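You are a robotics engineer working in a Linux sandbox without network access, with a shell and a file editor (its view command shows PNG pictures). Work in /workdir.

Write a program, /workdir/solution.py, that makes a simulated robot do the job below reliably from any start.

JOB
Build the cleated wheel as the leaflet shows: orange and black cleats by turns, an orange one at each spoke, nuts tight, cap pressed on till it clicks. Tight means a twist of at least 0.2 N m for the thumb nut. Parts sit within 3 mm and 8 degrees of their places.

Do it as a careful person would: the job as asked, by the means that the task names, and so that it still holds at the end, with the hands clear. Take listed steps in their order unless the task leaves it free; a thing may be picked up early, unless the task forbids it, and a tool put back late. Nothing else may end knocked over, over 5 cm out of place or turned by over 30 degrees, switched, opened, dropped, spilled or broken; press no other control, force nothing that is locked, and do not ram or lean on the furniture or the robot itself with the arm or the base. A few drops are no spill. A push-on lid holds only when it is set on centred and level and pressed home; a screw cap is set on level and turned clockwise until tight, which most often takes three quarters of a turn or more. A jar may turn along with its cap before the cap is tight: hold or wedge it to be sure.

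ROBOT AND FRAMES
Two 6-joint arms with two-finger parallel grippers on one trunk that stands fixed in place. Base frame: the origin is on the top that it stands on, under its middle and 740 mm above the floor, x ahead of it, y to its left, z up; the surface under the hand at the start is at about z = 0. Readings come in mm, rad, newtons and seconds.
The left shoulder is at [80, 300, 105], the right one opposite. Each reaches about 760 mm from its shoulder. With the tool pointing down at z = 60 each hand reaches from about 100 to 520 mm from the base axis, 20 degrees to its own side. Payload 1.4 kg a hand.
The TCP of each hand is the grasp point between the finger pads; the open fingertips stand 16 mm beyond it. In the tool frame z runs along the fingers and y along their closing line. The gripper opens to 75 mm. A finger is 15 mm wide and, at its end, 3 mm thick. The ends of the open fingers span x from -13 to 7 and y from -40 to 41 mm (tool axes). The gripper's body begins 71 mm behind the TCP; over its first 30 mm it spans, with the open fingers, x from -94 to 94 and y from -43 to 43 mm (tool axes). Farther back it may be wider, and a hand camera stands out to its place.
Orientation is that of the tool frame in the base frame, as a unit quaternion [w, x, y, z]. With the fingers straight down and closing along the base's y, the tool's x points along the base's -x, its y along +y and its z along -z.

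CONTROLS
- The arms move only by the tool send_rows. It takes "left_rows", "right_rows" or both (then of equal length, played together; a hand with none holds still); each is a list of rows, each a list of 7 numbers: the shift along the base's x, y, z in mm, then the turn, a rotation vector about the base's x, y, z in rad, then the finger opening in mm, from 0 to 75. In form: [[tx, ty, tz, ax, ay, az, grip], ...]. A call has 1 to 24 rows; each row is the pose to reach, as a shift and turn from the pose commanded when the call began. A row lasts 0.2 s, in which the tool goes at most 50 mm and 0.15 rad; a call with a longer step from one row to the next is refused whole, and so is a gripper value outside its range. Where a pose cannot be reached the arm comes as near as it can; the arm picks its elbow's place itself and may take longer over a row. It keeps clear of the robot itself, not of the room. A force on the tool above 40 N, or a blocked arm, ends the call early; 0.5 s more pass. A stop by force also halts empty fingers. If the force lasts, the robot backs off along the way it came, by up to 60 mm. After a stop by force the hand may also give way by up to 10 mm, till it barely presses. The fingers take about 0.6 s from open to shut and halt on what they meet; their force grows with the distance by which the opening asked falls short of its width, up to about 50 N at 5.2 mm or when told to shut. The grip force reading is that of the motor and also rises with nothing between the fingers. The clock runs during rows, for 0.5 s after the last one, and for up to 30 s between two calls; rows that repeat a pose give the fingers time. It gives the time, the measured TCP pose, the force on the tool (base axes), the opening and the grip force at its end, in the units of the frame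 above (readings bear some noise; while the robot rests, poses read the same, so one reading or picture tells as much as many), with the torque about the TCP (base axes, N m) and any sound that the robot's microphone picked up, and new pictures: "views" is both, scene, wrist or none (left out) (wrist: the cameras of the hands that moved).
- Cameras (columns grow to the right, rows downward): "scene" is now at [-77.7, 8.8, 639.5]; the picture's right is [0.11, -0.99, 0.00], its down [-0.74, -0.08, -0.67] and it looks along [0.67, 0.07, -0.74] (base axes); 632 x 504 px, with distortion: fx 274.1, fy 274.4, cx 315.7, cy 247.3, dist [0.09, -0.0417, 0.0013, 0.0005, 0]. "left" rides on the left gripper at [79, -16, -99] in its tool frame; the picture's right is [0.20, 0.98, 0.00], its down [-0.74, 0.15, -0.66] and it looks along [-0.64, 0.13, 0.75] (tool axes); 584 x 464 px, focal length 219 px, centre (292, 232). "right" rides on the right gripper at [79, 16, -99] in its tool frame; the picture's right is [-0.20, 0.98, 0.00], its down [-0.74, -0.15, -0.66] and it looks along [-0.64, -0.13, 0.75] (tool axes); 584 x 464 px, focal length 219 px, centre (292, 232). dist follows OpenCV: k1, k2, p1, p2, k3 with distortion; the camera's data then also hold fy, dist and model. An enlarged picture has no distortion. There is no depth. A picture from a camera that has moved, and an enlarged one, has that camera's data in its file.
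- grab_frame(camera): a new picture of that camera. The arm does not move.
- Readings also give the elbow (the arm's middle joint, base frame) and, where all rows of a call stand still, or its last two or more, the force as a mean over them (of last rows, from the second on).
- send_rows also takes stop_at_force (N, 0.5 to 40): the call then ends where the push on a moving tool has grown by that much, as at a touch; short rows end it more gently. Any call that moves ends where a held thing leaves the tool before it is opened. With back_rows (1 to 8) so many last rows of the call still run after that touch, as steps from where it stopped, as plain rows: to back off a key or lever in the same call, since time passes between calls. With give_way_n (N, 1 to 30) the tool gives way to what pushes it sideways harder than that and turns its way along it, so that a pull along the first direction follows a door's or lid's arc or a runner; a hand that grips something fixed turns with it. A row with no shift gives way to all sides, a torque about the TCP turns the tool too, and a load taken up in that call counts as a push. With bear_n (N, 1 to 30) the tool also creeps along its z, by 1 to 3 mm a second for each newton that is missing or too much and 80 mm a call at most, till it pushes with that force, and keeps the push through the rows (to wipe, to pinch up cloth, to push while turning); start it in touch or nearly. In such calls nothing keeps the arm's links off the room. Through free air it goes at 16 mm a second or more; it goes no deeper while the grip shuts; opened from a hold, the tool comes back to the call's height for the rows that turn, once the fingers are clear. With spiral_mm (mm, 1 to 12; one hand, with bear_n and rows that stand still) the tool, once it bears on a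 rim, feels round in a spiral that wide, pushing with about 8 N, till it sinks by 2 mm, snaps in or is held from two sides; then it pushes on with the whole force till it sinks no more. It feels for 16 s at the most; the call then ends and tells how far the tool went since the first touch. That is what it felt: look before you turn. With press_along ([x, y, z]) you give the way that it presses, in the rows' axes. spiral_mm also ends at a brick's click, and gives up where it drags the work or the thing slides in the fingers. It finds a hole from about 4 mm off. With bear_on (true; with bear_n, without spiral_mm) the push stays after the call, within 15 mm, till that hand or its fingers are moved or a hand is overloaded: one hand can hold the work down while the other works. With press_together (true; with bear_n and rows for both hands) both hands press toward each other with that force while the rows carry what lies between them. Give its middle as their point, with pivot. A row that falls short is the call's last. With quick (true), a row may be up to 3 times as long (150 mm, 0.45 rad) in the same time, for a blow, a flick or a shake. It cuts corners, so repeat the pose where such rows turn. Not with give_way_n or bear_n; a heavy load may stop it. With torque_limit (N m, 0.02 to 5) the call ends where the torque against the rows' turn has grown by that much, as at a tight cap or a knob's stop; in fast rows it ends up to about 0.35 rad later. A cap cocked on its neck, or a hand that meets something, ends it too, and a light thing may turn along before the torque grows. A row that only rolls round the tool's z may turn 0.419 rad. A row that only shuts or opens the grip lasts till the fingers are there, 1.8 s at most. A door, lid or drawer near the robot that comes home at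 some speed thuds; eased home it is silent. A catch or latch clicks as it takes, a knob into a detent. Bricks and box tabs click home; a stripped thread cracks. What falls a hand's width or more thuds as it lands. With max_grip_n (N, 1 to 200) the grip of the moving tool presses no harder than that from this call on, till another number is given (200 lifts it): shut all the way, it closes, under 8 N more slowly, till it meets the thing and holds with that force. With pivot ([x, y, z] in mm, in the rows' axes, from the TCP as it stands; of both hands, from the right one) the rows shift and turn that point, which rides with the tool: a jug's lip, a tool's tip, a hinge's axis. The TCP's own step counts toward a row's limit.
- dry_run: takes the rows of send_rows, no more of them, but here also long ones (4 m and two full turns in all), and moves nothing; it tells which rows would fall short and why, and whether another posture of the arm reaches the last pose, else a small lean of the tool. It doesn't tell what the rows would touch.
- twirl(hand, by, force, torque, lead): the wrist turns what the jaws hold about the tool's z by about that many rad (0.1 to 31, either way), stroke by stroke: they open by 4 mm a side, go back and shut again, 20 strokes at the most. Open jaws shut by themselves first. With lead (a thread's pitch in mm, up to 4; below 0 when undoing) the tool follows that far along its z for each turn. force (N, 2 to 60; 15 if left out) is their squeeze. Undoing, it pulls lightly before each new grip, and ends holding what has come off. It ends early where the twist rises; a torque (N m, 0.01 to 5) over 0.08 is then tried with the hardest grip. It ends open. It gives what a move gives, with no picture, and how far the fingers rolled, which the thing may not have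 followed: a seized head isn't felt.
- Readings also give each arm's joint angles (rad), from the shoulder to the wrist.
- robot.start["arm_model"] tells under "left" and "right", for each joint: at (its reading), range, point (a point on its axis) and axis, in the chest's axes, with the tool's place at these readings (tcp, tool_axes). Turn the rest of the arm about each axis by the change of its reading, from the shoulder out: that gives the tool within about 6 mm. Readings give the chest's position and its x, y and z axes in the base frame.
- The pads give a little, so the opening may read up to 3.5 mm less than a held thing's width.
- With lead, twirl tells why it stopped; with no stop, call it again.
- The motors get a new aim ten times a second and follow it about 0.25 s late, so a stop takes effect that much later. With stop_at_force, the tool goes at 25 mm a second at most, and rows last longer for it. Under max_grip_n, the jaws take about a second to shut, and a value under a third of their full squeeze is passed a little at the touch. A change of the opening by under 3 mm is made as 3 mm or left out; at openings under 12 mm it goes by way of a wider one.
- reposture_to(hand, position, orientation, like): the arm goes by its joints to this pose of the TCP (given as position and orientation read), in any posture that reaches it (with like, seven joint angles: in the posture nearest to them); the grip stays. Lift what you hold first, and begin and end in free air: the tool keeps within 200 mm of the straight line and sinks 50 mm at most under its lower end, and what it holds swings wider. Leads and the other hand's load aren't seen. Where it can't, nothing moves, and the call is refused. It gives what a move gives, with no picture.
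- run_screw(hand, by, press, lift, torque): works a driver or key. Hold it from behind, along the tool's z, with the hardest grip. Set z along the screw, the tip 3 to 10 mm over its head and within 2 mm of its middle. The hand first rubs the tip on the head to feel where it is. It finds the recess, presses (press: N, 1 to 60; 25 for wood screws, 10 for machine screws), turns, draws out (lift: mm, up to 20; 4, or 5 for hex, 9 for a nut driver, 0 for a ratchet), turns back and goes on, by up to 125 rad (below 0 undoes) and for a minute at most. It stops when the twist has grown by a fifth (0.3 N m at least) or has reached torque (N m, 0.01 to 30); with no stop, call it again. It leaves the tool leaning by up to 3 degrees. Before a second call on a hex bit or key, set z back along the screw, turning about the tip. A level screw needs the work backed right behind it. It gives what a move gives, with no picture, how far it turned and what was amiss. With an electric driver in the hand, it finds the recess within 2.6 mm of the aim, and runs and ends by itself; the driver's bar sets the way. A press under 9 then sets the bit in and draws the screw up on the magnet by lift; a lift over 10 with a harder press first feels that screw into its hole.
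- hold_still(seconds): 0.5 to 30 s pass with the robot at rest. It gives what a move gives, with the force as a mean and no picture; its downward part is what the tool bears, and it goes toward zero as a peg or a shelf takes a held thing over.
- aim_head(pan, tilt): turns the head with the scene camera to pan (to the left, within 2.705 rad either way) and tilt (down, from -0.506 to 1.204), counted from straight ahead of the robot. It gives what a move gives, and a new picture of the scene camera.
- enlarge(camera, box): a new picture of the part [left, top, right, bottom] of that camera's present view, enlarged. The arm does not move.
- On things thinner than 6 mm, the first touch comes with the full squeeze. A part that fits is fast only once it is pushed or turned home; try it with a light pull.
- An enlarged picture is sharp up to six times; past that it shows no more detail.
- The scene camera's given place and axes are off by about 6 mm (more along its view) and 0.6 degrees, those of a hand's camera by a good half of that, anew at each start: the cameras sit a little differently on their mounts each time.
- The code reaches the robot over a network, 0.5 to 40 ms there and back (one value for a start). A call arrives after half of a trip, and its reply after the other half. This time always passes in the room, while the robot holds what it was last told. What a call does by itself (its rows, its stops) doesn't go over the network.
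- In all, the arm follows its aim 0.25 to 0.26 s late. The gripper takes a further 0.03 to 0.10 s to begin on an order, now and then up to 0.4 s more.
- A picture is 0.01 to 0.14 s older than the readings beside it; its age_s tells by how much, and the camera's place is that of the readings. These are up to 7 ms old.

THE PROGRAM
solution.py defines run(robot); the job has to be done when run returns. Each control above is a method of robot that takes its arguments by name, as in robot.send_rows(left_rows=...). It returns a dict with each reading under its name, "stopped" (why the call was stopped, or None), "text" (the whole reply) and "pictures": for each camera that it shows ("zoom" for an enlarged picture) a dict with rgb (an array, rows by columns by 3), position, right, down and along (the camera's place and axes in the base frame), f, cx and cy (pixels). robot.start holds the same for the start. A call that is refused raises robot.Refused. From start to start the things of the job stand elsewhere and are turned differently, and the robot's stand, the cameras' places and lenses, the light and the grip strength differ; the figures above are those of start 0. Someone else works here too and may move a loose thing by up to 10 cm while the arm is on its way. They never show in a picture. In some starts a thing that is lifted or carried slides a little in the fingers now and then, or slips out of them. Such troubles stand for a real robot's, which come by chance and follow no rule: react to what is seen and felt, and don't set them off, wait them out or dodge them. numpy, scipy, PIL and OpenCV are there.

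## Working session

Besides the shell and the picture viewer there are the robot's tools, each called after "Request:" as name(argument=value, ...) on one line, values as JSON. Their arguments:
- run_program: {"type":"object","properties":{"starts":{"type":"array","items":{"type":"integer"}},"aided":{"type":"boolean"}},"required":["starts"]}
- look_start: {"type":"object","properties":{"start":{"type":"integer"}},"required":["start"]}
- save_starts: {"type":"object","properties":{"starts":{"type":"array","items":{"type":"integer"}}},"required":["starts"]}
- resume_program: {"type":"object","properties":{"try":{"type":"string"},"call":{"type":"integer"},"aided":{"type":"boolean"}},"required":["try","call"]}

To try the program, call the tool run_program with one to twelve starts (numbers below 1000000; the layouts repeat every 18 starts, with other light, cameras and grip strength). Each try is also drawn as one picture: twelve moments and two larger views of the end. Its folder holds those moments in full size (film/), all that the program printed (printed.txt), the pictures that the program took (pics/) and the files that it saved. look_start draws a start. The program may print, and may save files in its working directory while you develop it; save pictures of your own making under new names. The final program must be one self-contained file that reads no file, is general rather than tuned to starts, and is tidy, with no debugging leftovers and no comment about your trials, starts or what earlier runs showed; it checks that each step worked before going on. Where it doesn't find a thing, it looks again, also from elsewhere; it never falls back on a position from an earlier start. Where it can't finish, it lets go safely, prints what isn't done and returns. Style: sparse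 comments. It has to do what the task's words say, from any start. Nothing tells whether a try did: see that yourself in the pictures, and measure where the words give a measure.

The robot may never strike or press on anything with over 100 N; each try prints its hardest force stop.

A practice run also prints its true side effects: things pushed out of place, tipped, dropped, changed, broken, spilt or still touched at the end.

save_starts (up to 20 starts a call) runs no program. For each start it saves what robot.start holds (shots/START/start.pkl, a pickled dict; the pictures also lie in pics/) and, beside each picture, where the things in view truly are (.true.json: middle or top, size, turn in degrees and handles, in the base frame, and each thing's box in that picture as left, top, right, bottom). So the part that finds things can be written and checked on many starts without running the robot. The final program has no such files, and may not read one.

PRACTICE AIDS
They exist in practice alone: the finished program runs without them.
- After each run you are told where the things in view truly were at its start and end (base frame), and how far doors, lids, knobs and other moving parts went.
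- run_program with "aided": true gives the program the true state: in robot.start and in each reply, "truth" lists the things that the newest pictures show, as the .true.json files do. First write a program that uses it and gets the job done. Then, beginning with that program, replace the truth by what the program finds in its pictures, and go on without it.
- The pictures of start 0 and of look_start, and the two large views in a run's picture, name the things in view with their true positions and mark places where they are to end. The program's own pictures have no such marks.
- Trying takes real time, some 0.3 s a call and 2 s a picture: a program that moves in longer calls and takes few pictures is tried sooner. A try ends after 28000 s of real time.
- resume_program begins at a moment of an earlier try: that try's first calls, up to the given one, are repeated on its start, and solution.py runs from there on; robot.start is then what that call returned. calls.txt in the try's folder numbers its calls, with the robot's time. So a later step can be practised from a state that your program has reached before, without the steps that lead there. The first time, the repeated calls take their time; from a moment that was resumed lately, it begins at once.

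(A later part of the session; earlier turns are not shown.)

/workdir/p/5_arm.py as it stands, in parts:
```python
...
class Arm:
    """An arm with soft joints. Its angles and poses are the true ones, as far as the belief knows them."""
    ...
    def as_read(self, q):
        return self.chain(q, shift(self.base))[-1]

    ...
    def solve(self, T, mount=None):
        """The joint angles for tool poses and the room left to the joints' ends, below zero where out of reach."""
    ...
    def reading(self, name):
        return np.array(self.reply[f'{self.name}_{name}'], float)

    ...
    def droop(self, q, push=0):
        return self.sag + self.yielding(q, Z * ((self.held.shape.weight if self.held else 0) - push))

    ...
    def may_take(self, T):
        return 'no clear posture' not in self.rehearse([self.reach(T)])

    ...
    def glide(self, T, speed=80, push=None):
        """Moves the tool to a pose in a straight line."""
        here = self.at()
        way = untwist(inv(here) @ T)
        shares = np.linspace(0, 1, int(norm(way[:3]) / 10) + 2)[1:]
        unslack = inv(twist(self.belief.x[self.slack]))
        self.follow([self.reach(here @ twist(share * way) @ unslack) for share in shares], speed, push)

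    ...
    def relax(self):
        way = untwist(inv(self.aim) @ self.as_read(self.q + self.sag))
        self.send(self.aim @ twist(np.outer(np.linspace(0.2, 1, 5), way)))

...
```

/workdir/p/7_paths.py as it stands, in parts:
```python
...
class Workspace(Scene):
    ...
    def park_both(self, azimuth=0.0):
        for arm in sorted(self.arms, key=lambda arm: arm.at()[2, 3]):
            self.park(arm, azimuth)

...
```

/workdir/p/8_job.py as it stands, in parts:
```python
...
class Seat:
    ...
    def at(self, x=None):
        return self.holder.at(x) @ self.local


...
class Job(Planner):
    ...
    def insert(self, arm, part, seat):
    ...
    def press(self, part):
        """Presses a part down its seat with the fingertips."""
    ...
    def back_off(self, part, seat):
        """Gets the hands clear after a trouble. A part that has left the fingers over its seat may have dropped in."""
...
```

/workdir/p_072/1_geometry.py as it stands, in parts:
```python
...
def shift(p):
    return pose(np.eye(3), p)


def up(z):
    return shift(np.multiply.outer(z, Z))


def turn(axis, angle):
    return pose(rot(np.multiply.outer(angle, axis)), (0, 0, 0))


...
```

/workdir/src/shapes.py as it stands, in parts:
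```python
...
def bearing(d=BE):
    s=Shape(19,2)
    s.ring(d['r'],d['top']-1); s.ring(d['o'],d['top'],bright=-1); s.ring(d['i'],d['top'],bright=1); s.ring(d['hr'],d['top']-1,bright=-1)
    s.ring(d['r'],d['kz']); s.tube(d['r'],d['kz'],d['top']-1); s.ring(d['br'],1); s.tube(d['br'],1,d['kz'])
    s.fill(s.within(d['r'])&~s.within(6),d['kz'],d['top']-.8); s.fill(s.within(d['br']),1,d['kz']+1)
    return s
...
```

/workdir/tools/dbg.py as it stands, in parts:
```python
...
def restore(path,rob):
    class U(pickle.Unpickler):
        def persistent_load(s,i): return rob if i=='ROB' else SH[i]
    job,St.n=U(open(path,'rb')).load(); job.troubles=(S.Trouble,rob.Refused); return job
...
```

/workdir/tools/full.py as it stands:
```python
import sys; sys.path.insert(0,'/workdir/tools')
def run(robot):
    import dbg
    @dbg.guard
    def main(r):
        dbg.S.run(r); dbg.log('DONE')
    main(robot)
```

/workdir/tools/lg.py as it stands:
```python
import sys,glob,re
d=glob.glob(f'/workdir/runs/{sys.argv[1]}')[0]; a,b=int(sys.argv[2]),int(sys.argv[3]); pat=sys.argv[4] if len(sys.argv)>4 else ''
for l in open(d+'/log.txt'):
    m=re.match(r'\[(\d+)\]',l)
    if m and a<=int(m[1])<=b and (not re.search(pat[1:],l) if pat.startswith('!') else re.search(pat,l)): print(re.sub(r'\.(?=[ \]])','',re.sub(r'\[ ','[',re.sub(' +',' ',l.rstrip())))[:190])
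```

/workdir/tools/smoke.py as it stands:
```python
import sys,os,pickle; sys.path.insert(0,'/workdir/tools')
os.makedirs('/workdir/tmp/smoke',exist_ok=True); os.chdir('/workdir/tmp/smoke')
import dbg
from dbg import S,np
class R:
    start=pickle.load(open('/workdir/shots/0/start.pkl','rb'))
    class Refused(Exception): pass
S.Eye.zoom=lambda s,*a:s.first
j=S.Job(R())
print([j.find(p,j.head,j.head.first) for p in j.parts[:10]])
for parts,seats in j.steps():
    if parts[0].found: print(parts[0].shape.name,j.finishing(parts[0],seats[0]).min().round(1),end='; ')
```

```bash
cd /workdir; python3 tools/smoke.py 2>&1 | tail -2; cp tools/full.py solution.py
```

```text
[True, True, True, False, False, True, True, True, True, False]
drum 0.8; thumb nut 0.6; bearing 0.7; cap 0.6; 
```

Request:
run_program(starts=[300,301,302,303,304,305,306,307,308,309,310,311])

```text
start 300: the program ran to its end; ended at 1253 s after 1252 calls; force stops 0; side effects: none; picture: runs/087_start300/film.png
truly, at the start (base frame, mm): wheel drum middle [229.0, 211.0, 23.0], turned -86.0 degrees; tall cleat middle [156.0, -224.0, 27.0], turned -66.0 degrees; low cleat middle [196.0, -316.0, 27.0], turned -66.0 degrees; tall cleat middle [176.0, -270.0, 27.0], turned -66.0 degrees; low cleat middle [216.0, -361.0, 27.0], turned -66.0 degrees; tall cleat middle [202.0, -204.0, 27.0], turned -66.0 degrees; low cleat middle [242.0, -295.0, 27.0], turned -66.0 degrees; tall cleat middle [222.0, -250.0, 27.0], turned -66.0 degrees; low cleat middle [262.0, -341.0, 27.0], turned -66.0 degrees; tall cleat middle [247.0, -184.0, 27.0], turned -66.0 degrees; low cleat middle [288.0, -275.0, 27.0], turned -66.0 degrees; tall cleat middle [267.0, -230.0, 27.0], turned -66.0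 degrees; low cleat middle [308.0, -321.0, 27.0], turned -66.0 degrees; clamp plate middle [195.0, 391.0, 8.0], turned -89.0 degrees; flanged bearing middle [513.0, 319.0, 11.0], turned -73.0 degrees; thumb nut middle [436.0, -327.0, 13.0], turned -74.0 degrees
truly, at the end (base frame, mm): wheel drum middle [275.0, -75.0, 58.0], turned 150.0 degrees; tall cleat middle [314.0, -143.0, 58.0], turned -60.0 degrees; low cleat middle [209.0, -38.0, 58.0], turned 150.0 degrees; tall cleat middle [313.0, -7.0, 58.0], turned 60.0 degrees; low cleat middle [274.0, 0.0, 58.0], turned 92.0 degrees; tall cleat middle [196.0, -76.0, 58.0], turned -180.0 degrees; low cleat middle [275.0, -150.0, 58.0], turned -90.0 degrees; tall cleat middle [236.0, -143.0, 58.0], turned -120.0 degrees; low cleat middle [339.0, -38.0, 58.0], turned 29.0 degrees; tall cleat middle [235.0, -8.0, 58.0], turned 122.0 degrees; low cleat middle [210.0, -113.0, 58.0], turned -153.0 degrees; tall cleat middle [353.0, -75.0, 58.0], turned 0.0 degrees; low cleat middle [340.0, -112.0, 58.0], turned -30.0 degrees; clamp plate middle [275.0, -76.0, 89.0], turned 150.0 degrees; flanged bearing middle [275.0, -75.0, 96.0], turned -169.0 degrees; thumb nut middle [227.0, -75.0, 98.0], turned -177.0 degrees
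The wheel is built.

start 301: the program ran to its end; ended at 1311 s after 1229 calls; force stops 0; side effects: none; picture: runs/087_start301/film.png
truly, at the start (base frame, mm): wheel drum middle [170.0, -80.0, 23.0], turned -58.0 degrees; tall cleat middle [169.0, -440.0, 27.0], turned -94.0 degrees; low cleat middle [162.0, -539.0, 27.0], turned -94.0 degrees; tall cleat middle [166.0, -489.0, 27.0], turned -94.0 degrees; low cleat middle [158.0, -589.0, 27.0], turned -94.0 degrees; tall cleat middle [219.0, -443.0, 27.0], turned -94.0 degrees; low cleat middle [212.0, -543.0, 27.0], turned -94.0 degrees; tall cleat middle [215.0, -493.0, 27.0], turned -94.0 degrees; low cleat middle [208.0, -593.0, 27.0], turned -94.0 degrees; tall cleat middle [269.0, -447.0, 27.0], turned -94.0 degrees; low cleat middle [262.0, -547.0, 27.0], turned -94.0 degrees; tall cleat middle [265.0, -497.0, 27.0], turned -94.0 degrees; low cleat middle [258.0, -597.0, 27.0], turned -94.0 degrees; clamp plate middle [192.0, 146.0, 8.0], turned -96.0 degrees; flanged bearing middle [472.0, 44.0, 11.0], turned -63.0 degrees; thumb nut middle [216.0, -661.0, 13.0], turned -76.0 degrees
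truly, at the end (base frame, mm): wheel drum middle [225.0, -325.0, 58.0], turned -90.0 degrees; tall cleat middle [186.0, -257.0, 58.0], turned 120.0 degrees; low cleat middle [225.0, -400.0, 58.0], turned -90.0 degrees; tall cleat middle [186.0, -393.0, 58.0], turned -120.0 degrees; low cleat middle [160.0, -287.0, 58.0], turned 150.0 degrees; tall cleat middle [146.0, -325.0, 58.0], turned 180.0 degrees; low cleat middle [159.0, -362.0, 58.0], turned -150.0 degrees; tall cleat middle [264.0, -393.0, 58.0], turned -60.0 degrees; low cleat middle [290.0, -363.0, 58.0], turned -30.0 degrees; tall cleat middle [303.0, -325.0, 58.0], turned 0.0 degrees; low cleat middle [290.0, -287.0, 58.0], turned 28.0 degrees; tall cleat middle [264.0, -257.0, 58.0], turned 60.0 degrees; low cleat middle [225.0, -250.0, 58.0], turned 90.0 degrees; clamp plate middle [224.0, -325.0, 89.0], turned 150.0 degrees; flanged bearing middle [225.0, -325.0, 96.0], turned -107.0 degrees; thumb nut middle [249.0, -367.0, 98.0], turned 53.0 degrees
The wheel is built.

start 302: the program ran to its end; ended at 1155 s after 1188 calls; force stops 0; side effects: none; picture: runs/087_start302/film.png
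truly, at the start (base frame, mm): wheel drum middle [290.0, 248.0, 23.0], turned -96.0 degrees; tall cleat middle [277.0, -177.0, 27.0], turned -85.0 degrees; low cleat middle [285.0, -277.0, 27.0], turned -85.0 degrees; tall cleat middle [281.0, -227.0, 27.0], turned -85.0 degrees; low cleat middle [289.0, -327.0, 27.0], turned -85.0 degrees; tall cleat middle [327.0, -173.0, 27.0], turned -85.0 degrees; low cleat middle [335.0, -273.0, 27.0], turned -85.0 degrees; tall cleat middle [331.0, -223.0, 27.0], turned -85.0 degrees; low cleat middle [339.0, -323.0, 27.0], turned -85.0 degrees; tall cleat middle [377.0, -169.0, 27.0], turned -85.0 degrees; low cleat middle [385.0, -269.0, 27.0], turned -85.0 degrees; tall cleat middle [381.0, -219.0, 27.0], turned -85.0 degrees; low cleat middle [389.0, -319.0, 27.0], turned -85.0 degrees; clamp plate middle [215.0, 434.0, 8.0], turned -102.0 degrees; flanged bearing middle [400.0, 321.0, 11.0], turned -67.0 degrees; thumb nut middle [193.0, -338.0, 13.0], turned -56.0 degrees
truly, at the end (base frame, mm): wheel drum middle [275.0, -75.0, 58.0], turned 150.0 degrees; tall cleat middle [196.0, -75.0, 58.0], turned -179.0 degrees; low cleat middle [209.0, -112.0, 58.0], turned -150.0 degrees; tall cleat middle [235.0, -143.0, 58.0], turned -120.0 degrees; low cleat middle [340.0, -37.0, 58.0], turned 30.0 degrees; tall cleat middle [314.0, -143.0, 58.0], turned -60.0 degrees; low cleat middle [275.0, -150.0, 58.0], turned -90.0 degrees; tall cleat middle [236.0, -7.0, 58.0], turned 120.0 degrees; low cleat middle [275.0, 0.0, 58.0], turned 86.0 degrees; tall cleat middle [353.0, -75.0, 58.0], turned 0.0 degrees; low cleat middle [210.0, -37.0, 58.0], turned 150.0 degrees; tall cleat middle [314.0, -7.0, 58.0], turned 60.0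 degrees; low cleat middle [340.0, -112.0, 58.0], turned -30.0 degrees; clamp plate middle [274.0, -75.0, 89.0], turned 150.0 degrees; flanged bearing middle [275.0, -75.0, 96.0], turned -116.0 degrees; thumb nut middle [227.0, -75.0, 98.0], turned -93.0 degrees
The wheel is built.

start 303: the program ran to its end; ended at 1592 s after 1472 calls; force stops 1, the hardest at 44 N; side effects: none; picture: runs/087_start303/film.png
truly, at the start (base frame, mm): wheel drum middle [243.0, 217.0, 23.0], turned -96.0 degrees; tall cleat middle [319.0, -204.0, 27.0], turned -94.0 degrees; low cleat middle [311.0, -304.0, 27.0], turned -94.0 degrees; tall cleat middle [315.0, -254.0, 27.0], turned -94.0 degrees; low cleat middle [307.0, -354.0, 27.0], turned -94.0 degrees; tall cleat middle [369.0, -208.0, 27.0], turned -94.0 degrees; low cleat middle [361.0, -308.0, 27.0], turned -94.0 degrees; tall cleat middle [365.0, -258.0, 27.0], turned -94.0 degrees; low cleat middle [357.0, -358.0, 27.0], turned -94.0 degrees; tall cleat middle [419.0, -212.0, 27.0], turned -94.0 degrees; low cleat middle [411.0, -312.0, 27.0], turned -94.0 degrees; tall cleat middle [415.0, -262.0, 27.0], turned -94.0 degrees; low cleat middle [407.0, -362.0, 27.0], turned -94.0 degrees; clamp plate middle [427.0, 444.0, 8.0], turned -110.0 degrees; flanged bearing middle [384.0, 306.0, 11.0], turned -91.0 degrees; thumb nut middle [333.0, -425.0, 13.0], turned -94.0 degrees
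truly, at the end (base frame, mm): wheel drum middle [274.0, -75.0, 58.0], turned -90.0 degrees; tall cleat middle [314.0, -143.0, 58.0], turned -60.0 degrees; low cleat middle [209.0, -113.0, 58.0], turned -150.0 degrees; tall cleat middle [196.0, -75.0, 58.0], turned -180.0 degrees; low cleat middle [339.0, -38.0, 58.0], turned 27.0 degrees; tall cleat middle [236.0, -7.0, 58.0], turned 120.0 degrees; low cleat middle [339.0, -113.0, 58.0], turned -34.0 degrees; tall cleat middle [313.0, -7.0, 58.0], turned 63.0 degrees; low cleat middle [275.0, 0.0, 58.0], turned 90.0 degrees; tall cleat middle [235.0, -143.0, 58.0], turned -121.0 degrees; low cleat middle [275.0, -150.0, 58.0], turned -88.0 degrees; tall cleat middle [353.0, -76.0, 58.0], turned -2.0 degrees; low cleat middle [210.0, -37.0, 58.0], turned 150.0 degrees; clamp plate middle [275.0, -76.0, 89.0], turned 150.0 degrees; flanged bearing middle [275.0, -75.0, 96.0], turned -162.0 degrees; thumb nut middle [299.0, -117.0, 98.0], turned -152.0 degrees
The wheel is built.

start 304: the program ran to its end; ended at 1141 s after 1108 calls; force stops 0; side effects: none; picture: runs/087_start304/film.png
truly, at the start (base frame, mm): wheel drum middle [274.0, 223.0, 23.0], turned -103.0 degrees; tall cleat middle [236.0, -192.0, 27.0], turned -90.0 degrees; low cleat middle [236.0, -292.0, 27.0], turned -90.0 degrees; tall cleat middle [236.0, -242.0, 27.0], turned -90.0 degrees; low cleat middle [236.0, -342.0, 27.0], turned -90.0 degrees; tall cleat middle [286.0, -192.0, 27.0], turned -90.0 degrees; low cleat middle [286.0, -292.0, 27.0], turned -90.0 degrees; tall cleat middle [286.0, -242.0, 27.0], turned -90.0 degrees; low cleat middle [286.0, -342.0, 27.0], turned -90.0 degrees; tall cleat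 middle [336.0, -192.0, 27.0], turned -90.0 degrees; low cleat middle [336.0, -292.0, 27.0], turned -90.0 degrees; tall cleat middle [336.0, -242.0, 27.0], turned -90.0 degrees; low cleat middle [336.0, -342.0, 27.0], turned -90.0 degrees; clamp plate middle [254.0, 463.0, 8.0], turned -80.0 degrees; flanged bearing middle [309.0, 340.0, 11.0], turned -96.0 degrees; thumb nut middle [282.0, -443.0, 13.0], turned -106.0 degrees
truly, at the end (base frame, mm): wheel drum middle [274.0, -75.0, 58.0], turned -90.0 degrees; tall cleat middle [314.0, -7.0, 58.0], turned 60.0 degrees; low cleat middle [275.0, -151.0, 58.0], turned -90.0 degrees; tall cleat middle [314.0, -143.0, 58.0], turned -60.0 degrees; tall cleat middle [235.0, -143.0, 58.0], turned -120.0 degrees; low cleat middle [210.0, -38.0, 58.0], turned 149.0 degrees; low cleat middle [275.0, 0.0, 58.0], turned 88.0 degrees; tall cleat middle [236.0, -7.0, 58.0], turned 119.0 degrees; low cleat middle [209.0, -113.0, 58.0], turned -150.0 degrees; tall cleat middle [196.0, -76.0, 58.0], turned 180.0 degrees; clamp plate middle [274.0, -75.0, 89.0], turned 150.0 degrees; flanged bearing middle [275.0, -75.0, 96.0], turned -98.0 degrees; thumb nut middle [299.0, -117.0, 98.0], turned 127.0 degrees; thumb nut middle [227.0, -75.0, 98.0], turned -36.0 degrees; thumb nut middle [299.0, -33.0, 98.0], turned -5.0 degrees; hub cap middle [275.0, -75.0, 119.0], turned 102.0 degrees
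The wheel is built.

start 305: the program ran to its end; ended at 1199 s after 1172 calls; force stops 1, the hardest at 47 N; side effects: none; picture: runs/087_start305/film.png
truly, at the start (base frame, mm): wheel drum middle [203.0, 227.0, 23.0], turned -98.0 degrees; tall cleat middle [318.0, -182.0, 27.0], turned -98.0 degrees; low cleat middle [303.0, -281.0, 27.0], turned -98.0 degrees; tall cleat middle [310.0, -232.0, 27.0], turned -98.0 degrees; low cleat middle [296.0, -331.0, 27.0], turned -98.0 degrees; tall cleat middle [367.0, -190.0, 27.0], turned -98.0 degrees; low cleat middle [353.0, -289.0, 27.0], turned -98.0 degrees; tall cleat middle [360.0, -239.0, 27.0], turned -98.0 degrees; low cleat middle [345.0, -338.0, 27.0], turned -98.0 degrees; tall cleat middle [417.0, -197.0, 27.0], turned -98.0 degrees; low cleat middle [402.0, -296.0, 27.0], turned -98.0 degrees; tall cleat middle [409.0, -247.0, 27.0], turned -98.0 degrees; low cleat middle [395.0, -345.0, 27.0], turned -98.0 degrees; clamp plate middle [215.0, 481.0, 8.0], turned -138.0 degrees; flanged bearing middle [369.0, 386.0, 11.0], turned -128.0 degrees; thumb nut middle [154.0, -303.0, 13.0], turned -91.0 degrees
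truly, at the end (base frame, mm): wheel drum middle [275.0, -75.0, 58.0], turned 150.0 degrees; tall cleat middle [353.0, -74.0, 58.0], turned 2.0 degrees; low cleat middle [210.0, -113.0, 58.0], turned -151.0 degrees; tall cleat middle [314.0, -143.0, 58.0], turned -60.0 degrees; low cleat middle [340.0, -112.0, 58.0], turned -28.0 degrees; tall cleat middle [236.0, -143.0, 58.0], turned -119.0 degrees; low cleat middle [275.0, -150.0, 58.0], turned -88.0 degrees; tall cleat middle [196.0, -75.0, 58.0], turned -179.0 degrees; low cleat middle [274.0, 0.0, 58.0], turned 90.0 degrees; tall cleat middle [235.0, -7.0, 58.0], turned 120.0 degrees; low cleat middle [210.0, -37.0, 58.0], turned 150.0 degrees; tall cleat middle [314.0, -7.0, 58.0], turned 60.0 degrees; low cleat middle [340.0, -37.0, 58.0], turned 28.0 degrees; clamp plate middle [275.0, -76.0, 89.0], turned 150.0 degrees; flanged bearing middle [275.0, -75.0, 96.0], turned 148.0 degrees; thumb nut middle [299.0, -117.0, 98.0], turned -126.0 degrees
The wheel is built.

start 306: the program ran to its end; ended at 1240 s after 1246 calls; force stops 0; side effects: none; picture: runs/087_start306/film.png
truly, at the start (base frame, mm): wheel drum middle [252.0, 250.0, 23.0], turned -95.0 degrees; tall cleat middle [355.0, -171.0, 27.0], turned -82.0 degrees; low cleat middle [368.0, -270.0, 27.0], turned -82.0 degrees; tall cleat middle [361.0, -220.0, 27.0], turned -82.0 degrees; low cleat middle [374.0, -319.0, 27.0], turned -82.0 degrees; tall cleat middle [404.0, -164.0, 27.0], turned -82.0 degrees; low cleat middle [417.0, -263.0, 27.0], turned -82.0 degrees; tall cleat middle [411.0, -213.0, 27.0], turned -82.0 degrees; low cleat middle [424.0, -313.0, 27.0], turned -82.0 degrees; tall cleat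 middle [454.0, -157.0, 27.0], turned -82.0 degrees; low cleat middle [467.0, -256.0, 27.0], turned -82.0 degrees; tall cleat middle [460.0, -207.0, 27.0], turned -82.0 degrees; low cleat middle [474.0, -306.0, 27.0], turned -82.0 degrees; clamp plate middle [292.0, 446.0, 8.0], turned -114.0 degrees; flanged bearing middle [470.0, 240.0, 11.0], turned -83.0 degrees; thumb nut middle [261.0, -339.0, 13.0], turned -65.0 degrees
truly, at the end (base frame, mm): wheel drum middle [275.0, -75.0, 58.0], turned -90.0 degrees; tall cleat middle [314.0, -143.0, 58.0], turned -60.0 degrees; low cleat middle [210.0, -113.0, 58.0], turned -150.0 degrees; tall cleat middle [353.0, -76.0, 58.0], turned -2.0 degrees; low cleat middle [340.0, -37.0, 58.0], turned 30.0 degrees; tall cleat middle [314.0, -8.0, 58.0], turned 60.0 degrees; low cleat middle [209.0, -38.0, 58.0], turned 150.0 degrees; tall cleat middle [196.0, -75.0, 58.0], turned -180.0 degrees; low cleat middle [274.0, 0.0, 58.0], turned 90.0 degrees; tall cleat middle [235.0, -143.0, 58.0], turned -120.0 degrees; low cleat middle [274.0, -151.0, 58.0], turned -90.0 degrees; tall cleat middle [235.0, -8.0, 58.0], turned 120.0 degrees; low cleat middle [340.0, -113.0, 58.0], turned -30.0 degrees; clamp plate middle [275.0, -75.0, 89.0], turned 150.0 degrees; flanged bearing middle [275.0, -75.0, 96.0], turned -145.0 degrees; thumb nut middle [299.0, -117.0, 98.0], turned 97.0 degrees
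The wheel is built.

start 307: the program ran to its end; ended at 1129 s after 1135 calls; force stops 0; side effects: none; picture: runs/087_start307/film.png
truly, at the start (base frame, mm): wheel drum middle [271.0, 209.0, 23.0], turned -109.0 degrees; tall cleat middle [258.0, -215.0, 27.0], turned -72.0 degrees; low cleat middle [290.0, -310.0, 27.0], turned -72.0 degrees; tall cleat middle [274.0, -263.0, 27.0], turned -72.0 degrees; low cleat middle [305.0, -358.0, 27.0], turned -72.0 degrees; tall cleat middle [306.0, -200.0, 27.0], turned -72.0 degrees; low cleat middle [337.0, -295.0, 27.0], turned -72.0 degrees; tall cleat middle [321.0, -247.0, 27.0], turned -72.0 degrees; low cleat middle [353.0, -342.0, 27.0], turned -72.0 degrees; tall cleat middle [353.0, -184.0, 27.0], turned -72.0 degrees; low cleat middle [385.0, -279.0, 27.0], turned -72.0 degrees; tall cleat middle [369.0, -232.0, 27.0], turned -72.0 degrees; low cleat middle [400.0, -327.0, 27.0], turned -72.0 degrees; clamp plate middle [242.0, 463.0, 8.0], turned -130.0 degrees; flanged bearing middle [413.0, 319.0, 11.0], turned -72.0 degrees; thumb nut middle [319.0, -419.0, 13.0], turned -87.0 degrees
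truly, at the end (base frame, mm): wheel drum middle [275.0, -75.0, 58.0], turned -90.0 degrees; tall cleat middle [353.0, -75.0, 58.0], turned 0.0 degrees; low cleat middle [275.0, 0.0, 58.0], turned 92.0 degrees; tall cleat middle [314.0, -7.0, 58.0], turned 60.0 degrees; low cleat middle [210.0, -38.0, 58.0], turned 150.0 degrees; tall cleat middle [314.0, -143.0, 58.0], turned -62.0 degrees; low cleat middle [210.0, -113.0, 58.0], turned -149.0 degrees; tall cleat middle [197.0, -75.0, 58.0], turned -180.0 degrees; low cleat middle [340.0, -112.0, 58.0], turned -30.0 degrees; tall cleat middle [236.0, -8.0, 58.0], turned 118.0 degrees; low cleat middle [276.0, -151.0, 58.0], turned -89.0 degrees; tall cleat middle [237.0, -143.0, 58.0], turned -118.0 degrees; low cleat middle [340.0, -37.0, 58.0], turned 29.0 degrees; clamp plate middle [275.0, -76.0, 89.0], turned 150.0 degrees; flanged bearing middle [275.0, -75.0, 96.0], turned -149.0 degrees; thumb nut middle [299.0, -33.0, 98.0], turned 90.0 degrees
The wheel is built.

start 308: the program ran to its end; ended at 1095 s after 1120 calls; force stops 0; side effects: none; picture: runs/087_start308/film.png
truly, at the start (base frame, mm): wheel drum middle [235.0, 202.0, 23.0], turned -102.0 degrees; tall cleat middle [243.0, -193.0, 27.0], turned -85.0 degrees; low cleat middle [251.0, -292.0, 27.0], turned -85.0 degrees; tall cleat middle [247.0, -243.0, 27.0], turned -85.0 degrees; low cleat middle [255.0, -342.0, 27.0], turned -85.0 degrees; tall cleat middle [293.0, -189.0, 27.0], turned -85.0 degrees; low cleat middle [301.0, -288.0, 27.0], turned -85.0 degrees; tall cleat middle [297.0, -239.0, 27.0], turned -85.0 degrees; low cleat middle [305.0, -338.0, 27.0], turned -85.0 degrees; tall cleat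 middle [343.0, -185.0, 27.0], turned -85.0 degrees; low cleat middle [351.0, -284.0, 27.0], turned -85.0 degrees; tall cleat middle [347.0, -235.0, 27.0], turned -85.0 degrees; low cleat middle [355.0, -334.0, 27.0], turned -85.0 degrees; clamp plate middle [286.0, 397.0, 8.0], turned -84.0 degrees; flanged bearing middle [488.0, 246.0, 11.0], turned -71.0 degrees; thumb nut middle [162.0, -315.0, 13.0], turned -87.0 degrees
truly, at the end (base frame, mm): wheel drum middle [275.0, -75.0, 58.0], turned -90.0 degrees; tall cleat middle [314.0, -143.0, 58.0], turned -60.0 degrees; low cleat middle [210.0, -113.0, 58.0], turned -150.0 degrees; tall cleat middle [353.0, -75.0, 58.0], turned 0.0 degrees; low cleat middle [210.0, -38.0, 58.0], turned 152.0 degrees; tall cleat middle [197.0, -76.0, 58.0], turned -180.0 degrees; low cleat middle [341.0, -113.0, 58.0], turned -30.0 degrees; tall cleat middle [236.0, -144.0, 58.0], turned -120.0 degrees; low cleat middle [275.0, 0.0, 58.0], turned 90.0 degrees; tall cleat middle [314.0, -7.0, 58.0], turned 60.0 degrees; low cleat middle [275.0, -151.0, 58.0], turned -89.0 degrees; tall cleat middle [235.0, -8.0, 58.0], turned 120.0 degrees; low cleat middle [340.0, -38.0, 58.0], turned 29.0 degrees; clamp plate middle [275.0, -76.0, 89.0], turned 150.0 degrees; flanged bearing middle [275.0, -75.0, 96.0], turned -112.0 degrees; thumb nut middle [299.0, -117.0, 98.0], turned -113.0 degrees
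The wheel is built.

start 309: the program ran to its end; ended at 1094 s after 1113 calls; force stops 0; side effects: none; picture: runs/087_start309/film.png
truly, at the start (base frame, mm): wheel drum middle [228.0, 226.0, 23.0], turned -44.0 degrees; tall cleat middle [331.0, -220.0, 27.0], turned -80.0 degrees; low cleat middle [348.0, -319.0, 27.0], turned -80.0 degrees; tall cleat middle [339.0, -270.0, 27.0], turned -80.0 degrees; low cleat middle [357.0, -368.0, 27.0], turned -80.0 degrees; tall cleat middle [380.0, -212.0, 27.0], turned -80.0 degrees; low cleat middle [397.0, -310.0, 27.0], turned -80.0 degrees; tall cleat middle [389.0, -261.0, 27.0], turned -80.0 degrees; low cleat middle [406.0, -360.0, 27.0], turned -80.0 degrees; tall cleat middle [429.0, -203.0, 27.0], turned -80.0 degrees; low cleat middle [447.0, -302.0, 27.0], turned -80.0 degrees; tall cleat middle [438.0, -252.0, 27.0], turned -80.0 degrees; low cleat middle [455.0, -351.0, 27.0], turned -80.0 degrees; clamp plate middle [377.0, 447.0, 8.0], turned -82.0 degrees; flanged bearing middle [425.0, 301.0, 11.0], turned -76.0 degrees; thumb nut middle [147.0, -456.0, 13.0], turned -104.0 degrees
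truly, at the end (base frame, mm): wheel drum middle [275.0, -75.0, 58.0], turned -90.0 degrees; tall cleat middle [314.0, -143.0, 58.0], turned -60.0 degrees; low cleat middle [340.0, -113.0, 58.0], turned -30.0 degrees; tall cleat middle [314.0, -7.0, 58.0], turned 60.0 degrees; low cleat middle [210.0, -38.0, 58.0], turned 150.0 degrees; tall cleat middle [236.0, -7.0, 58.0], turned 120.0 degrees; low cleat middle [275.0, -150.0, 58.0], turned -88.0 degrees; tall cleat middle [353.0, -75.0, 58.0], turned 0.0 degrees; low cleat middle [275.0, 0.0, 58.0], turned 90.0 degrees; tall cleat middle [196.0, -75.0, 58.0], turned 180.0 degrees; low cleat middle [209.0, -113.0, 58.0], turned -150.0 degrees; tall cleat middle [236.0, -143.0, 58.0], turned -120.0 degrees; low cleat middle [340.0, -38.0, 58.0], turned 26.0 degrees; clamp plate middle [275.0, -75.0, 89.0], turned 150.0 degrees; flanged bearing middle [275.0, -75.0, 96.0], turned -137.0 degrees; thumb nut middle [299.0, -117.0, 98.0], turned -179.0 degrees
The wheel is built.

start 310: the program ran to its end; ended at 1227 s after 1206 calls; force stops 1, the hardest at 42 N; side effects: none; picture: runs/087_start310/film.png
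truly, at the start (base frame, mm): wheel drum middle [221.0, 220.0, 23.0], turned -67.0 degrees; tall cleat middle [275.0, -174.0, 27.0], turned -90.0 degrees; low cleat middle [276.0, -274.0, 27.0], turned -90.0 degrees; tall cleat middle [275.0, -224.0, 27.0], turned -90.0 degrees; low cleat middle [276.0, -324.0, 27.0], turned -90.0 degrees; tall cleat middle [325.0, -174.0, 27.0], turned -90.0 degrees; low cleat middle [326.0, -274.0, 27.0], turned -90.0 degrees; tall cleat middle [325.0, -224.0, 27.0], turned -90.0 degrees; low cleat middle [326.0, -324.0, 27.0], turned -90.0 degrees; tall cleat middle [375.0, -174.0, 27.0], turned -90.0 degrees; low cleat middle [376.0, -274.0, 27.0], turned -90.0 degrees; tall cleat middle [375.0, -224.0, 27.0], turned -90.0 degrees; low cleat middle [376.0, -324.0, 27.0], turned -90.0 degrees; clamp plate middle [389.0, 468.0, 8.0], turned -85.0 degrees; flanged bearing middle [261.0, 370.0, 11.0], turned -98.0 degrees; thumb nut middle [302.0, -457.0, 13.0], turned -59.0 degrees
truly, at the end (base frame, mm): wheel drum middle [275.0, -75.0, 58.0], turned 150.0 degrees; tall cleat middle [196.0, -75.0, 58.0], turned 180.0 degrees; low cleat middle [340.0, -112.0, 58.0], turned -31.0 degrees; tall cleat middle [235.0, -7.0, 58.0], turned 120.0 degrees; low cleat middle [210.0, -38.0, 58.0], turned 153.0 degrees; tall cleat middle [314.0, -143.0, 58.0], turned -60.0 degrees; low cleat middle [210.0, -113.0, 58.0], turned -150.0 degrees; tall cleat middle [353.0, -74.0, 58.0], turned 3.0 degrees; low cleat middle [339.0, -37.0, 58.0], turned 30.0 degrees; tall cleat middle [236.0, -143.0, 58.0], turned -120.0 degrees; low cleat middle [276.0, -150.0, 58.0], turned -91.0 degrees; tall cleat middle [313.0, -7.0, 58.0], turned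 60.0 degrees; low cleat middle [274.0, 0.0, 58.0], turned 90.0 degrees; clamp plate middle [274.0, -75.0, 89.0], turned 150.0 degrees; flanged bearing middle [275.0, -75.0, 96.0], turned -103.0 degrees; thumb nut middle [299.0, -33.0, 98.0], turned 180.0 degrees
The wheel is built.

start 311: the program ran to its end; ended at 1255 s after 1340 calls; force stops 0; side effects: none; picture: runs/087_start311/film.png
truly, at the start (base frame, mm): wheel drum middle [120.0, -107.0, 23.0], turned -15.0 degrees; tall cleat middle [413.0, -284.0, 27.0], turned -62.0 degrees; low cleat middle [460.0, -372.0, 27.0], turned -62.0 degrees; tall cleat middle [436.0, -328.0, 27.0], turned -62.0 degrees; low cleat middle [484.0, -416.0, 27.0], turned -62.0 degrees; tall cleat middle [457.0, -260.0, 27.0], turned -62.0 degrees; low cleat middle [504.0, -348.0, 27.0], turned -62.0 degrees; tall cleat middle [480.0, -304.0, 27.0], turned -62.0 degrees; low cleat middle [528.0, -392.0, 27.0], turned -62.0 degrees; tall cleat middle [501.0, -237.0, 27.0], turned -62.0 degrees; low cleat middle [548.0, -325.0, 27.0], turned -62.0 degrees; tall cleat middle [524.0, -281.0, 27.0], turned -62.0 degrees; low cleat middle [572.0, -369.0, 27.0], turned -62.0 degrees; clamp plate middle [-72.0, 185.0, 8.0], turned -53.0 degrees; flanged bearing middle [45.0, 103.0, 11.0], turned -65.0 degrees; thumb nut middle [546.0, -497.0, 13.0], turned -46.0 degrees
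truly, at the end (base frame, mm): wheel drum middle [318.0, -213.0, 58.0], turned -45.0 degrees; tall cleat middle [339.0, -288.0, 58.0], turned -75.0 degrees; low cleat middle [265.0, -159.0, 58.0], turned 135.0 degrees; tall cleat middle [297.0, -137.0, 58.0], turned 105.0 degrees; low cleat middle [391.0, -192.0, 58.0], turned 15.0 degrees; tall cleat middle [373.0, -157.0, 58.0], turned 45.0 degrees; low cleat middle [372.0, -265.0, 58.0], turned -45.0 degrees; tall cleat middle [394.0, -232.0, 58.0], turned -15.0 degrees; low cleat middle [337.0, -140.0, 58.0], turned 75.0 degrees; tall cleat middle [263.0, -268.0, 58.0], turned -135.0 degrees; low cleat middle [245.0, -232.0, 58.0], turned -165.0 degrees; tall cleat middle [242.0, -192.0, 58.0], turned 165.0 degrees; low cleat middle [300.0, -285.0, 58.0], turned -104.0 degrees; clamp plate middle [318.0, -212.0, 89.0], turned -45.0 degrees; flanged bearing middle [318.0, -212.0, 96.0], turned -161.0 degrees; thumb nut middle [284.0, -246.0, 98.0], turned -34.0 degrees
The wheel is built.
```

```bash
cd /workdir; cp safe_072.py solution.py; for d in runs/087_*; do echo "== $d $(tail -1 $d/log.txt)"; grep "TROUBLE\|SHOVE\|KNOCK\|Error\|thud" $d/log.txt | cut -c1-140 | head -12; done
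```

```text
== runs/087_start300 [1252] cpu 84
[693] send_rows ['heard: thud', 'stopped in row 6 (left hand): the held thing left the tool; the commanded pose is now the measured one'] st
[694] TROUBLE the left arm stopped: stopped in row 6 (left hand): the held thing left the tool; the commanded pose is now the measured one
== runs/087_start301 [1229] cpu 117
[1058] TROUBLE the bearing is not where it was
== runs/087_start302 [1188] cpu 78
[62] TROUBLE the drum is not where it was
== runs/087_start303 [1472] cpu 202
[642] TROUBLE the right arm stopped: stopped in row 5 (right hand): the held thing left the tool; the commanded pose is now the measured one
[692] TROUBLE the right arm stopped: stopped in row 6 (right hand): the held thing left the tool; the commanded pose is now the measured one
[825] send_rows ['heard: thud'] None
[834] TROUBLE the thumb nut is not in its place
[1102] TROUBLE the right arm stopped: stopped in row 5 (right hand): the held thing left the tool; the commanded pose is now the measured on
[1363] TROUBLE the right arm stopped: stopped in row 8 (right hand): the force on the tool passed its limit at 44 N (the readings are from a
== runs/087_start304 [1108] cpu 73
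== runs/087_start305 [1172] cpu 75
[1080] TROUBLE the right arm stopped: stopped in row 8 (right hand): the force on the tool passed its limit at 47 N (the readings are from a
== runs/087_start306 [1246] cpu 112
[893] TROUBLE the thumb nut is not where it was
== runs/087_start307 [1135] cpu 73
== runs/087_start308 [1120] cpu 75
== runs/087_start309 [1113] cpu 72
== runs/087_start310 [1206] cpu 77
[1098] TROUBLE the right arm stopped: stopped in row 3 (right hand): the force on the tool passed its limit at 42 N (the readings are from a
== runs/087_start311 [1340] cpu 93
[623] TROUBLE the black cleat does not go in
[806] TROUBLE the right arm stopped: stopped in row 6 (right hand): the held thing left the tool; the commanded pose is now the measured one
```

```bash
cd /workdir; python3 tools/lg.py 087_start303 1335 1364 | grep -v match | cut -c1-150 | tail -22; echo; python3 tools/lg.py 087_start305 1050 1081 | grep -v match | cut -c1-150 | tail -22; echo; python3 tools/lg.py 087_start310 1060 1099 | grep -v match | cut -c1-150 | tail -22; sed -n 1,58p p/5_arm.py
```

```text
[1344] SINK 18 3.6 [1.1 -0.7 21.9] 8
[1345] move right 1 [275 -76 118] err [-1.4 -0.9 3.2] [-1 0 -12 19 -3 -3] F [1.6 -0.6 26 ]
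[1345] SINK 21 0.8 [1.6 -0.6 26 ] 8
[1346] move right 1 [275 -76 116] err [-1.8 -1 5.3] [1 -3 -18 27 -1 3] F [2.7 -0.4 29.3]
[1346] SINK 24 0.1 [2.7 -0.4 29.3] 8
[1348] move right 1 [275 -76 115] err [-2 0.9 9.2] [2 -10 -24 30 -8 12] F [-0.5 0 22.7]
[1348] SINK 18 3.2 [-0.5 0 22.7] 7
[1350] move right 1 [275 -76 118] err [-2.7 -0.2 3.1] [1 -4 -7 18 -8 9] F [-0.4 0.3 24 ]
[1350] SINK 21 0.3 [-0.4 0.3 24 ] 7
[1352] move right 1 [275 -76 115] err [-2.9 -0.4 5 ] [1 -13 -4 15 -8 8] F [-1.5 0.8 28.7]
[1352] SINK 24 -0.7 [-1.5 0.8 28.7] 7
[1354] move right 1 [275 -76 114] err [-1 -3.5 5.9] [-1 -15 -9 19 11 -10] F [1.2 -0.9 28.1]
[1354] SINK 24 -0.9 [1.2 -0.9 28.1] 6
[1356] move right 1 [275 -76 114] err [-3.3 0.5 4.9] [3 -0 -18 30 -8 15] F [-0.9 0.7 26.1]
[1356] SINK 24 -2.0 [-0.9 0.7 26.1] 5
[1358] move right 1 [275 -76 113] err [-3.8 -0.1 5.5] [3 -8 -11 25 -7 14] F [-1.7 1.4 31.5]
[1358] SINK 27 -2.5 [-1.7 1.4 31.5] 5
[1360] move right 1 [275 -76 113] err [-1.6 -5.3 5 ] [-3 -19 -2 19 14 -9] F [0.3 -0.9 29.8]
[1360] SINK 27 -3.6 [0.3 -0.9 29.8] 4
[1362] send_rows ['stopped in row 8 (right hand): the force on the tool passed its limit at 44 N (the readings are from after the stop); the commanded
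[1363] TROUBLE the right arm stopped: stopped in row 8 (right hand): the force on the tool passed its limit at 44 N (the readings are from after the s
[1364] grip right (np.float64(33.8),) 33.7 0.0

[1061] SINK 18 7.9 [-1.1 0.9 23.7] 8
[1062] move right 1 [277 -77 123] err [-1.7 -0.7 2.9] [3 -1 -11 18 -0 0] F [-1.7 1.8 26.4]
[1062] SINK 21 4.8 [-1.7 1.8 26.4] 8
[1063] move right 1 [277 -77 120] err [-1.9 -0.7 5.9] [3 -8 -14 20 -0 3] F [-2.2 1 27.8]
[1063] SINK 21 4.7 [-2.2 1 27.8] 8
[1065] move right 1 [277 -77 120] err [-3.8 0.4 10.7] [9 -25 -14 19 -2 11] F [-4.3 1.8 21.8]
[1065] SINK 15 9.3 [-4.3 1.8 21.8] 7
[1067] move right 1 [276 -76 124] err [-3.5 0.5 4.6] [9 -3 -15 21 -2 8] F [-4.2 0.1 19.3]
[1067] SINK 18 7.9 [-4.2 0.1 19.3] 7
[1069] move right 1 [276 -76 123] err [-4.4 -0.9 2.9] [9 -2 -11 24 -2 8] F [-2.1 2.9 25.7]
[1069] SINK 21 4.8 [-2.1 2.9 25.7] 7
[1071] move right 1 [276 -76 120] err [-4.5 -0.9 5.9] [9 -8 -16 29 -2 6] F [-3.7 1.4 26.7]
[1071] SINK 21 4.7 [-3.7 1.4 26.7] 7
[1073] move right 1 [276 -76 120] err [-4.5 -1 5.8] [8 -9 -14 29 -2 5] F [-3 1.5 28.4]
[1073] SINK 24 4.5 [-3 1.5 28.4] 7
[1075] move right 1 [276 -77 120] err [-0.5 -2.1 6.1] [2 -6 -16 26 10 -10] F [-0.8 -0.7 27.7]
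[1075] SINK 24 4.6 [-0.8 -0.7 27.7] 6
[1077] move right 1 [276 -76 120] err [-6.7 -1.3 5.9] [13 -13 -11 28 -5 23] F [-2.8 1.2 27 ]
[1077] SINK 24 4.4 [-2.8 1.2 27 ] 5
[1079] send_rows ['stopped in row 8 (right hand): the force on the tool passed its limit at 47 N (the readings are from after the stop); the commanded
[1080] TROUBLE the right arm stopped: stopped in row 8 (right hand): the force on the tool passed its limit at 47 N (the readings are from after the s
[1081] grip right (np.float64(33.8),) 33.9 0.0

[1081] SINK 12 7.5 [0.9 -1.4 14.2] 8
[1082] move right 1 [275 -75 122] err [-0.9 -1 5.5] [0 -11 -10 15 2 0] F [1.3 -2.2 19 ]
[1082] SINK 15 7.0 [1.3 -2.2 19 ] 8
[1083] move right 1 [275 -75 122] err [-1.7 -1.2 4.6] [-3 -8 -9 16 -5 -5] F [0.7 -1.5 22.5]
[1083] SINK 18 5.7 [0.7 -1.5 22.5] 8
[1084] move right 1 [275 -75 121] err [-2.1 -2 3.4] [-3 -5 -7 19 -3 -3] F [0.3 -0.5 24.6]
[1084] SINK 21 3.0 [0.3 -0.5 24.6] 8
[1085] move right 1 [275 -75 118] err [-2.1 -2.2 4.4] [-3 -10 -6 19 -2 -1] F [1.2 -0.4 27.1]
[1085] SINK 24 1.4 [1.2 -0.4 27.1] 8
[1087] move right 1 [276 -75 116] err [-2.2 0.7 10.1] [2 -15 -22 28 -7 10] F [0.4 -0.9 22.9]
[1087] SINK 18 5.4 [0.4 -0.9 22.9] 7
[1089] move right 1 [276 -75 120] err [-3.1 -0.7 3.5] [1 -8 -3 15 -7 6] F [0.7 -0.3 23.7]
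[1089] SINK 21 3.0 [0.7 -0.3 23.7] 7
[1091] move right 1 [276 -75 118] err [-3 -0.7 3.5] [0 -7 -5 18 -7 6] F [1.4 -0.2 27.4]
[1091] SINK 24 0.5 [1.4 -0.2 27.4] 7
[1093] move right 1 [275 -75 115] err [-2.5 -3.8 5.4] [-3 -18 -3 18 5 -11] F [0.3 -1.7 24.6]
[1093] SINK 24 -0.2 [0.3 -1.7 24.6] 6
[1095] move right 1 [276 -75 115] err [-2.6 -3.9 4.7] [-2 -15 -4 21 5 -7] F [1 -3.2 30.5]
[1095] SINK 27 -1.5 [1 -3.2 30.5] 6
[1097] send_rows ['stopped in row 3 (right hand): the force on the tool passed its limit at 42 N (the readings are from after the stop); the commanded
[1098] TROUBLE the right arm stopped: stopped in row 3 (right hand): the force on the tool passed its limit at 42 N (the readings are from after the s
[1099] grip right (np.float64(33.6),) 33.6 0.0
# ---------------------------------------------------------------- the arms

LOW = np.array([-2.583, -1.536, 0.035, -1.536, 0.035, -2.059])
HIGH = np.array([3.019, 2.059, 3.054, 1.536, 3.107, 2.059])
STIFFNESS = np.array([80, 80, 80, 10, 10, 10]) * 1000.0
FRICTION = np.array([6.5, 9, 8.5, 6, 7, 6]) / 1000
BACKLASH = 0.002
BEND = np.array([0, 7, 5, 7, 3, 0]) / 1000  # by which a level link hangs lower than its joint reads
SLACK = [0.6] * 3 + [0.0025] * 3
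TCP_FROM_WRIST = np.array([44, 0, 166.3])
FINGER_BALLS = np.array([(3.5, 1.5, 13.5, 2.5), (-3.5, 1.5, 13.5, 2.5), (3, 2.5, 2, 3), (-6, 2.5, 2, 3), (-15, 2.5, 2, 3),
                         (1, 4, -14, 4.5), (-13, 4, -14, 4.5), (-27, 4, -14, 4.5), (-2, 8, -33, 8), (-22, 8, -33, 8),
                         (-41, 8, -33, 8), (-6, 12, -55, 13), (-28, 12, -55, 13), (-50, 12, -55, 13)])
HAND_BALLS = np.vstack([lattice((-78, -45, -12), (-27, 0, 27), [-87], [17]), lattice([-83], (-33, -11, 11, 33), [-62], [10]),
                        [(-44, 0, -125, 38), (-44, 0, -170, 38), (20, 0, -125, 14), (45, 0, -118, 14), (84, 0, -106, 30)]])
WRIST_BALLS = np.array([(74, 0, 70, 40), (30, 0, 30, 36)])
FOREARM_BALLS = np.array([(245, 0, 60, 50), *lattice((196, 147, 98), [0], [55], [42]), (45, 0, 40, 52), (0, 0, 0, 52)])
UPPER_ARM_BALLS = lattice([0], [0], (211, 158, 106, 53), [42])
SHOULDER_RADIUS = 66
GUARDED = [(shift((60, y, z)), size) for y in (-300, 300) for z, size in ((0, (38, 110, 60, 0)), (105, (0, 0, 15, 75)))]
GUARDED += [(turn(Y, -0.38), (48, 31, 500, 0)), (up(0), (0, 0, 46, 72))]


def finger_balls(opening):
    finger = FINGER_BALLS[:, :3] + np.multiply.outer(opening, Y / 2)[..., None, :]
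    return np.concatenate([finger, finger * (1, -1, 1)], -2)


class Arm:
    """An arm with soft joints. Its angles and poses are the true ones, as far as the belief knows them."""

    def __init__(self, robot, belief, name):
        self.robot, self.belief, self.name = robot, belief, name
        self.sign = 1 if name == 'right' else -1
        self.base = np.array([60, -300 * self.sign, 105])
        self.mount = Frame(belief, shift(self.base) @ turn(Y, -0.015), [15, 15, 15, 0.005, 0.008, 0.012])
        self.offsets, self.bends = belief.add([0, 0.012, 0.01, 0.045, 0.035, 0.06]), belief.add(0.6 * BEND)
        self.slack = belief.add(SLACK)
        self.reply, self.q, self.play, self.snapped = {}, None, 0.0, False
        self.read(robot.start)
        self.aim = self.as_read(self.q)
        self.sag, self.opening, self.held, self.mishaps = np.zeros(6), 75.0, None, []
        self.eye = Eye(robot, belief, name, [3.5] * 3 + [0.005] * 3, self)
        belief.update(self.at, self.aim, covariance([2, 2, 2, 1, 1, 1]))

    def chain(self, q, mount=None):
        """The frames of the six joints, each turning about its own axis in axes(), and of the tool."""
        steps = [(0, 0, 0), (20, 0, 0), (0, 0, 264), (245, 0, 60), (74, 0, 0), (0, 0, 0)]
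        turns = np.moveaxis(q - np.array([0, 0, 1, 0, 1, 0]) * np.pi / 2, -1, 0)
        links = [shift(step) @ turn(axis, angle) for step, axis, angle in zip(steps, self.axes(), turns)]
        links[0] = (self.mount.at() if mount is None else mount) @ links[0]
        return list(itertools.accumulate(links + [turn(Y, np.pi / 2) @ shift(TCP_FROM_WRIST)], np.matmul))

    def as_read(self, q):
        return self.chain(q, shift(self.base))[-1]

    def axes(self):
        return [Z * self.sign, Y, Y, Y, -Z * self.sign, X * self.sign]
```

```bash
cd /workdir; ls runs/087_start305/ck | sort -n | tail -3; N=$(ls runs/087_start305/ck | sort -n | tail -2 | head -1 | cut -d. -f1); cat > solution.py <<E
import sys,os,re; sys.path.insert(0,'/workdir/tools')
def run(robot):
    import dbg
    from dbg import S,log,np,K,cv2
    from numpy.linalg import inv
    @dbg.guard
    def main(r):
        job=dbg.restore('/workdir/runs/087_start305/ck/$N.pkl',r)
        res={}
        old=S.Arm.commands
        class G: force=24; rate=.55; per=False
        def commands(self,waypoints,speed=200,push=0,rate=.55):
            if push>10: rate=G.rate
            if not (G.per and push>10): return old(self,waypoints,speed,push,rate)
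            d=self.droop; self.droop=lambda q,p=0:self.sag
            P=old(self,waypoints,speed,push,rate); del self.droop
            q=self.solve(P,S.shift(self.base))[0]
            return self.as_read(np.array([x+self.droop(x,push)-self.sag for x in q]))
        S.Arm.commands=commands
        def sink(self,arm,seat,contact,most,wiggle=True):
            h=lambda:(inv(seat.at())@arm.at()@contact)[2,3]
            for f in range(0,G.force+1,3): arm.glide(seat.at()@S.up(h()-6)@inv(contact),20,push=f)
            for t in [.3,-.3]*5:
                goal=seat.at()@S.up(h()-6)@S.turn(S.Z,t)@inv(contact)
                if arm.solve(goal)[1]>.02 and arm.may_take(goal):
                    G.r[0]+=1; arm.glide(goal,20,push=G.force); G.r[2].append(arm.reading('contact_force')[2]); G.r[3].append(np.linalg.norm((inv(seat.at())@arm.at()@contact)[:2,3]))
            arm.relax()
        S.Job.sink=sink
        for rep in range(2):
          for G.force,G.rate,G.per in [(27,.55,0),(27,.2,0),(27,.55,1),(27,.2,1),(21,.55,0)]:
            G.r=res.setdefault((G.force,G.rate,G.per),[0,0,[],[]])
            for a in job.arms: a.mishaps[:]=a.mishaps[:rep]
            try: job.press(job.bearing)
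            except S.Trouble as e: G.r[1]+=1; log('TROUBLE',e); job.back_off(job.bearing,job.bearing.seat)
        for k,v in res.items(): print(k,v[:2],np.round(np.mean(v[2]),1),np.round(np.max(v[3] or [0]),1))
        job.park_both()
    main(robot)
E
echo $N
```

```text
920.pkl
1110.pkl
1168.pkl
1110
```

Request:
resume_program(try="087_start305", call=1110)

```text
start 305: the program ran to its end; ended at 1654 s after 421 calls; force stops 2, the hardest at 47 N; side effects: none; picture: runs/088_start305/film.png
truly, at the start (base frame, mm): wheel drum middle [203.0, 227.0, 23.0], turned -98.0 degrees; tall cleat middle [318.0, -182.0, 27.0], turned -98.0 degrees; low cleat middle [303.0, -281.0, 27.0], turned -98.0 degrees; tall cleat middle [310.0, -232.0, 27.0], turned -98.0 degrees; low cleat middle [296.0, -331.0, 27.0], turned -98.0 degrees; tall cleat middle [367.0, -190.0, 27.0], turned -98.0 degrees; low cleat middle [353.0, -289.0, 27.0], turned -98.0 degrees; tall cleat middle [360.0, -239.0, 27.0], turned -98.0 degrees; low cleat middle [345.0, -338.0, 27.0], turned -98.0 degrees; tall cleat middle [417.0, -197.0, 27.0], turned -98.0 degrees; low cleat middle [402.0, -296.0, 27.0], turned -98.0 degrees; tall cleat middle [409.0, -247.0, 27.0], turned -98.0 degrees; low cleat middle [395.0, -345.0, 27.0], turned -98.0 degrees; clamp plate middle [215.0, 481.0, 8.0], turned -138.0 degrees; flanged bearing middle [369.0, 386.0, 11.0], turned -128.0 degrees; thumb nut middle [154.0, -303.0, 13.0], turned -91.0 degrees
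truly, at the end (base frame, mm): wheel drum middle [275.0, -75.0, 58.0], turned 150.0 degrees; tall cleat middle [353.0, -74.0, 58.0], turned 1.0 degrees; low cleat middle [210.0, -113.0, 58.0], turned -151.0 degrees; tall cleat middle [314.0, -143.0, 58.0], turned -60.0 degrees; low cleat middle [340.0, -112.0, 58.0], turned -28.0 degrees; tall cleat middle [236.0, -143.0, 58.0], turned -120.0 degrees; low cleat middle [275.0, -150.0, 58.0], turned -88.0 degrees; tall cleat middle [196.0, -75.0, 58.0], turned -179.0 degrees; low cleat middle [274.0, 0.0, 58.0], turned 90.0 degrees; tall cleat middle [235.0, -7.0, 58.0], turned 120.0 degrees; low cleat middle [210.0, -37.0, 58.0], turned 150.0 degrees; tall cleat middle [314.0, -7.0, 58.0], turned 60.0 degrees; low cleat middle [340.0, -37.0, 58.0], turned 28.0 degrees; clamp plate middle [275.0, -76.0, 89.0], turned 150.0 degrees; flanged bearing middle [275.0, -75.0, 96.0], turned 146.0 degrees; thumb nut middle [299.0, -117.0, 98.0], turned -126.0 degrees
(27, 0.55, 0) [20, 0] 30.7 8.4
(27, 0.2, 0) [20, 0] 31.4 8.1
(27, 0.55, 1) [20, 0] 31.5 14.6
(27, 0.2, 1) [20, 0] 31.4 16.5
(21, 0.55, 0) [16, 1] 25.3 6.5
```

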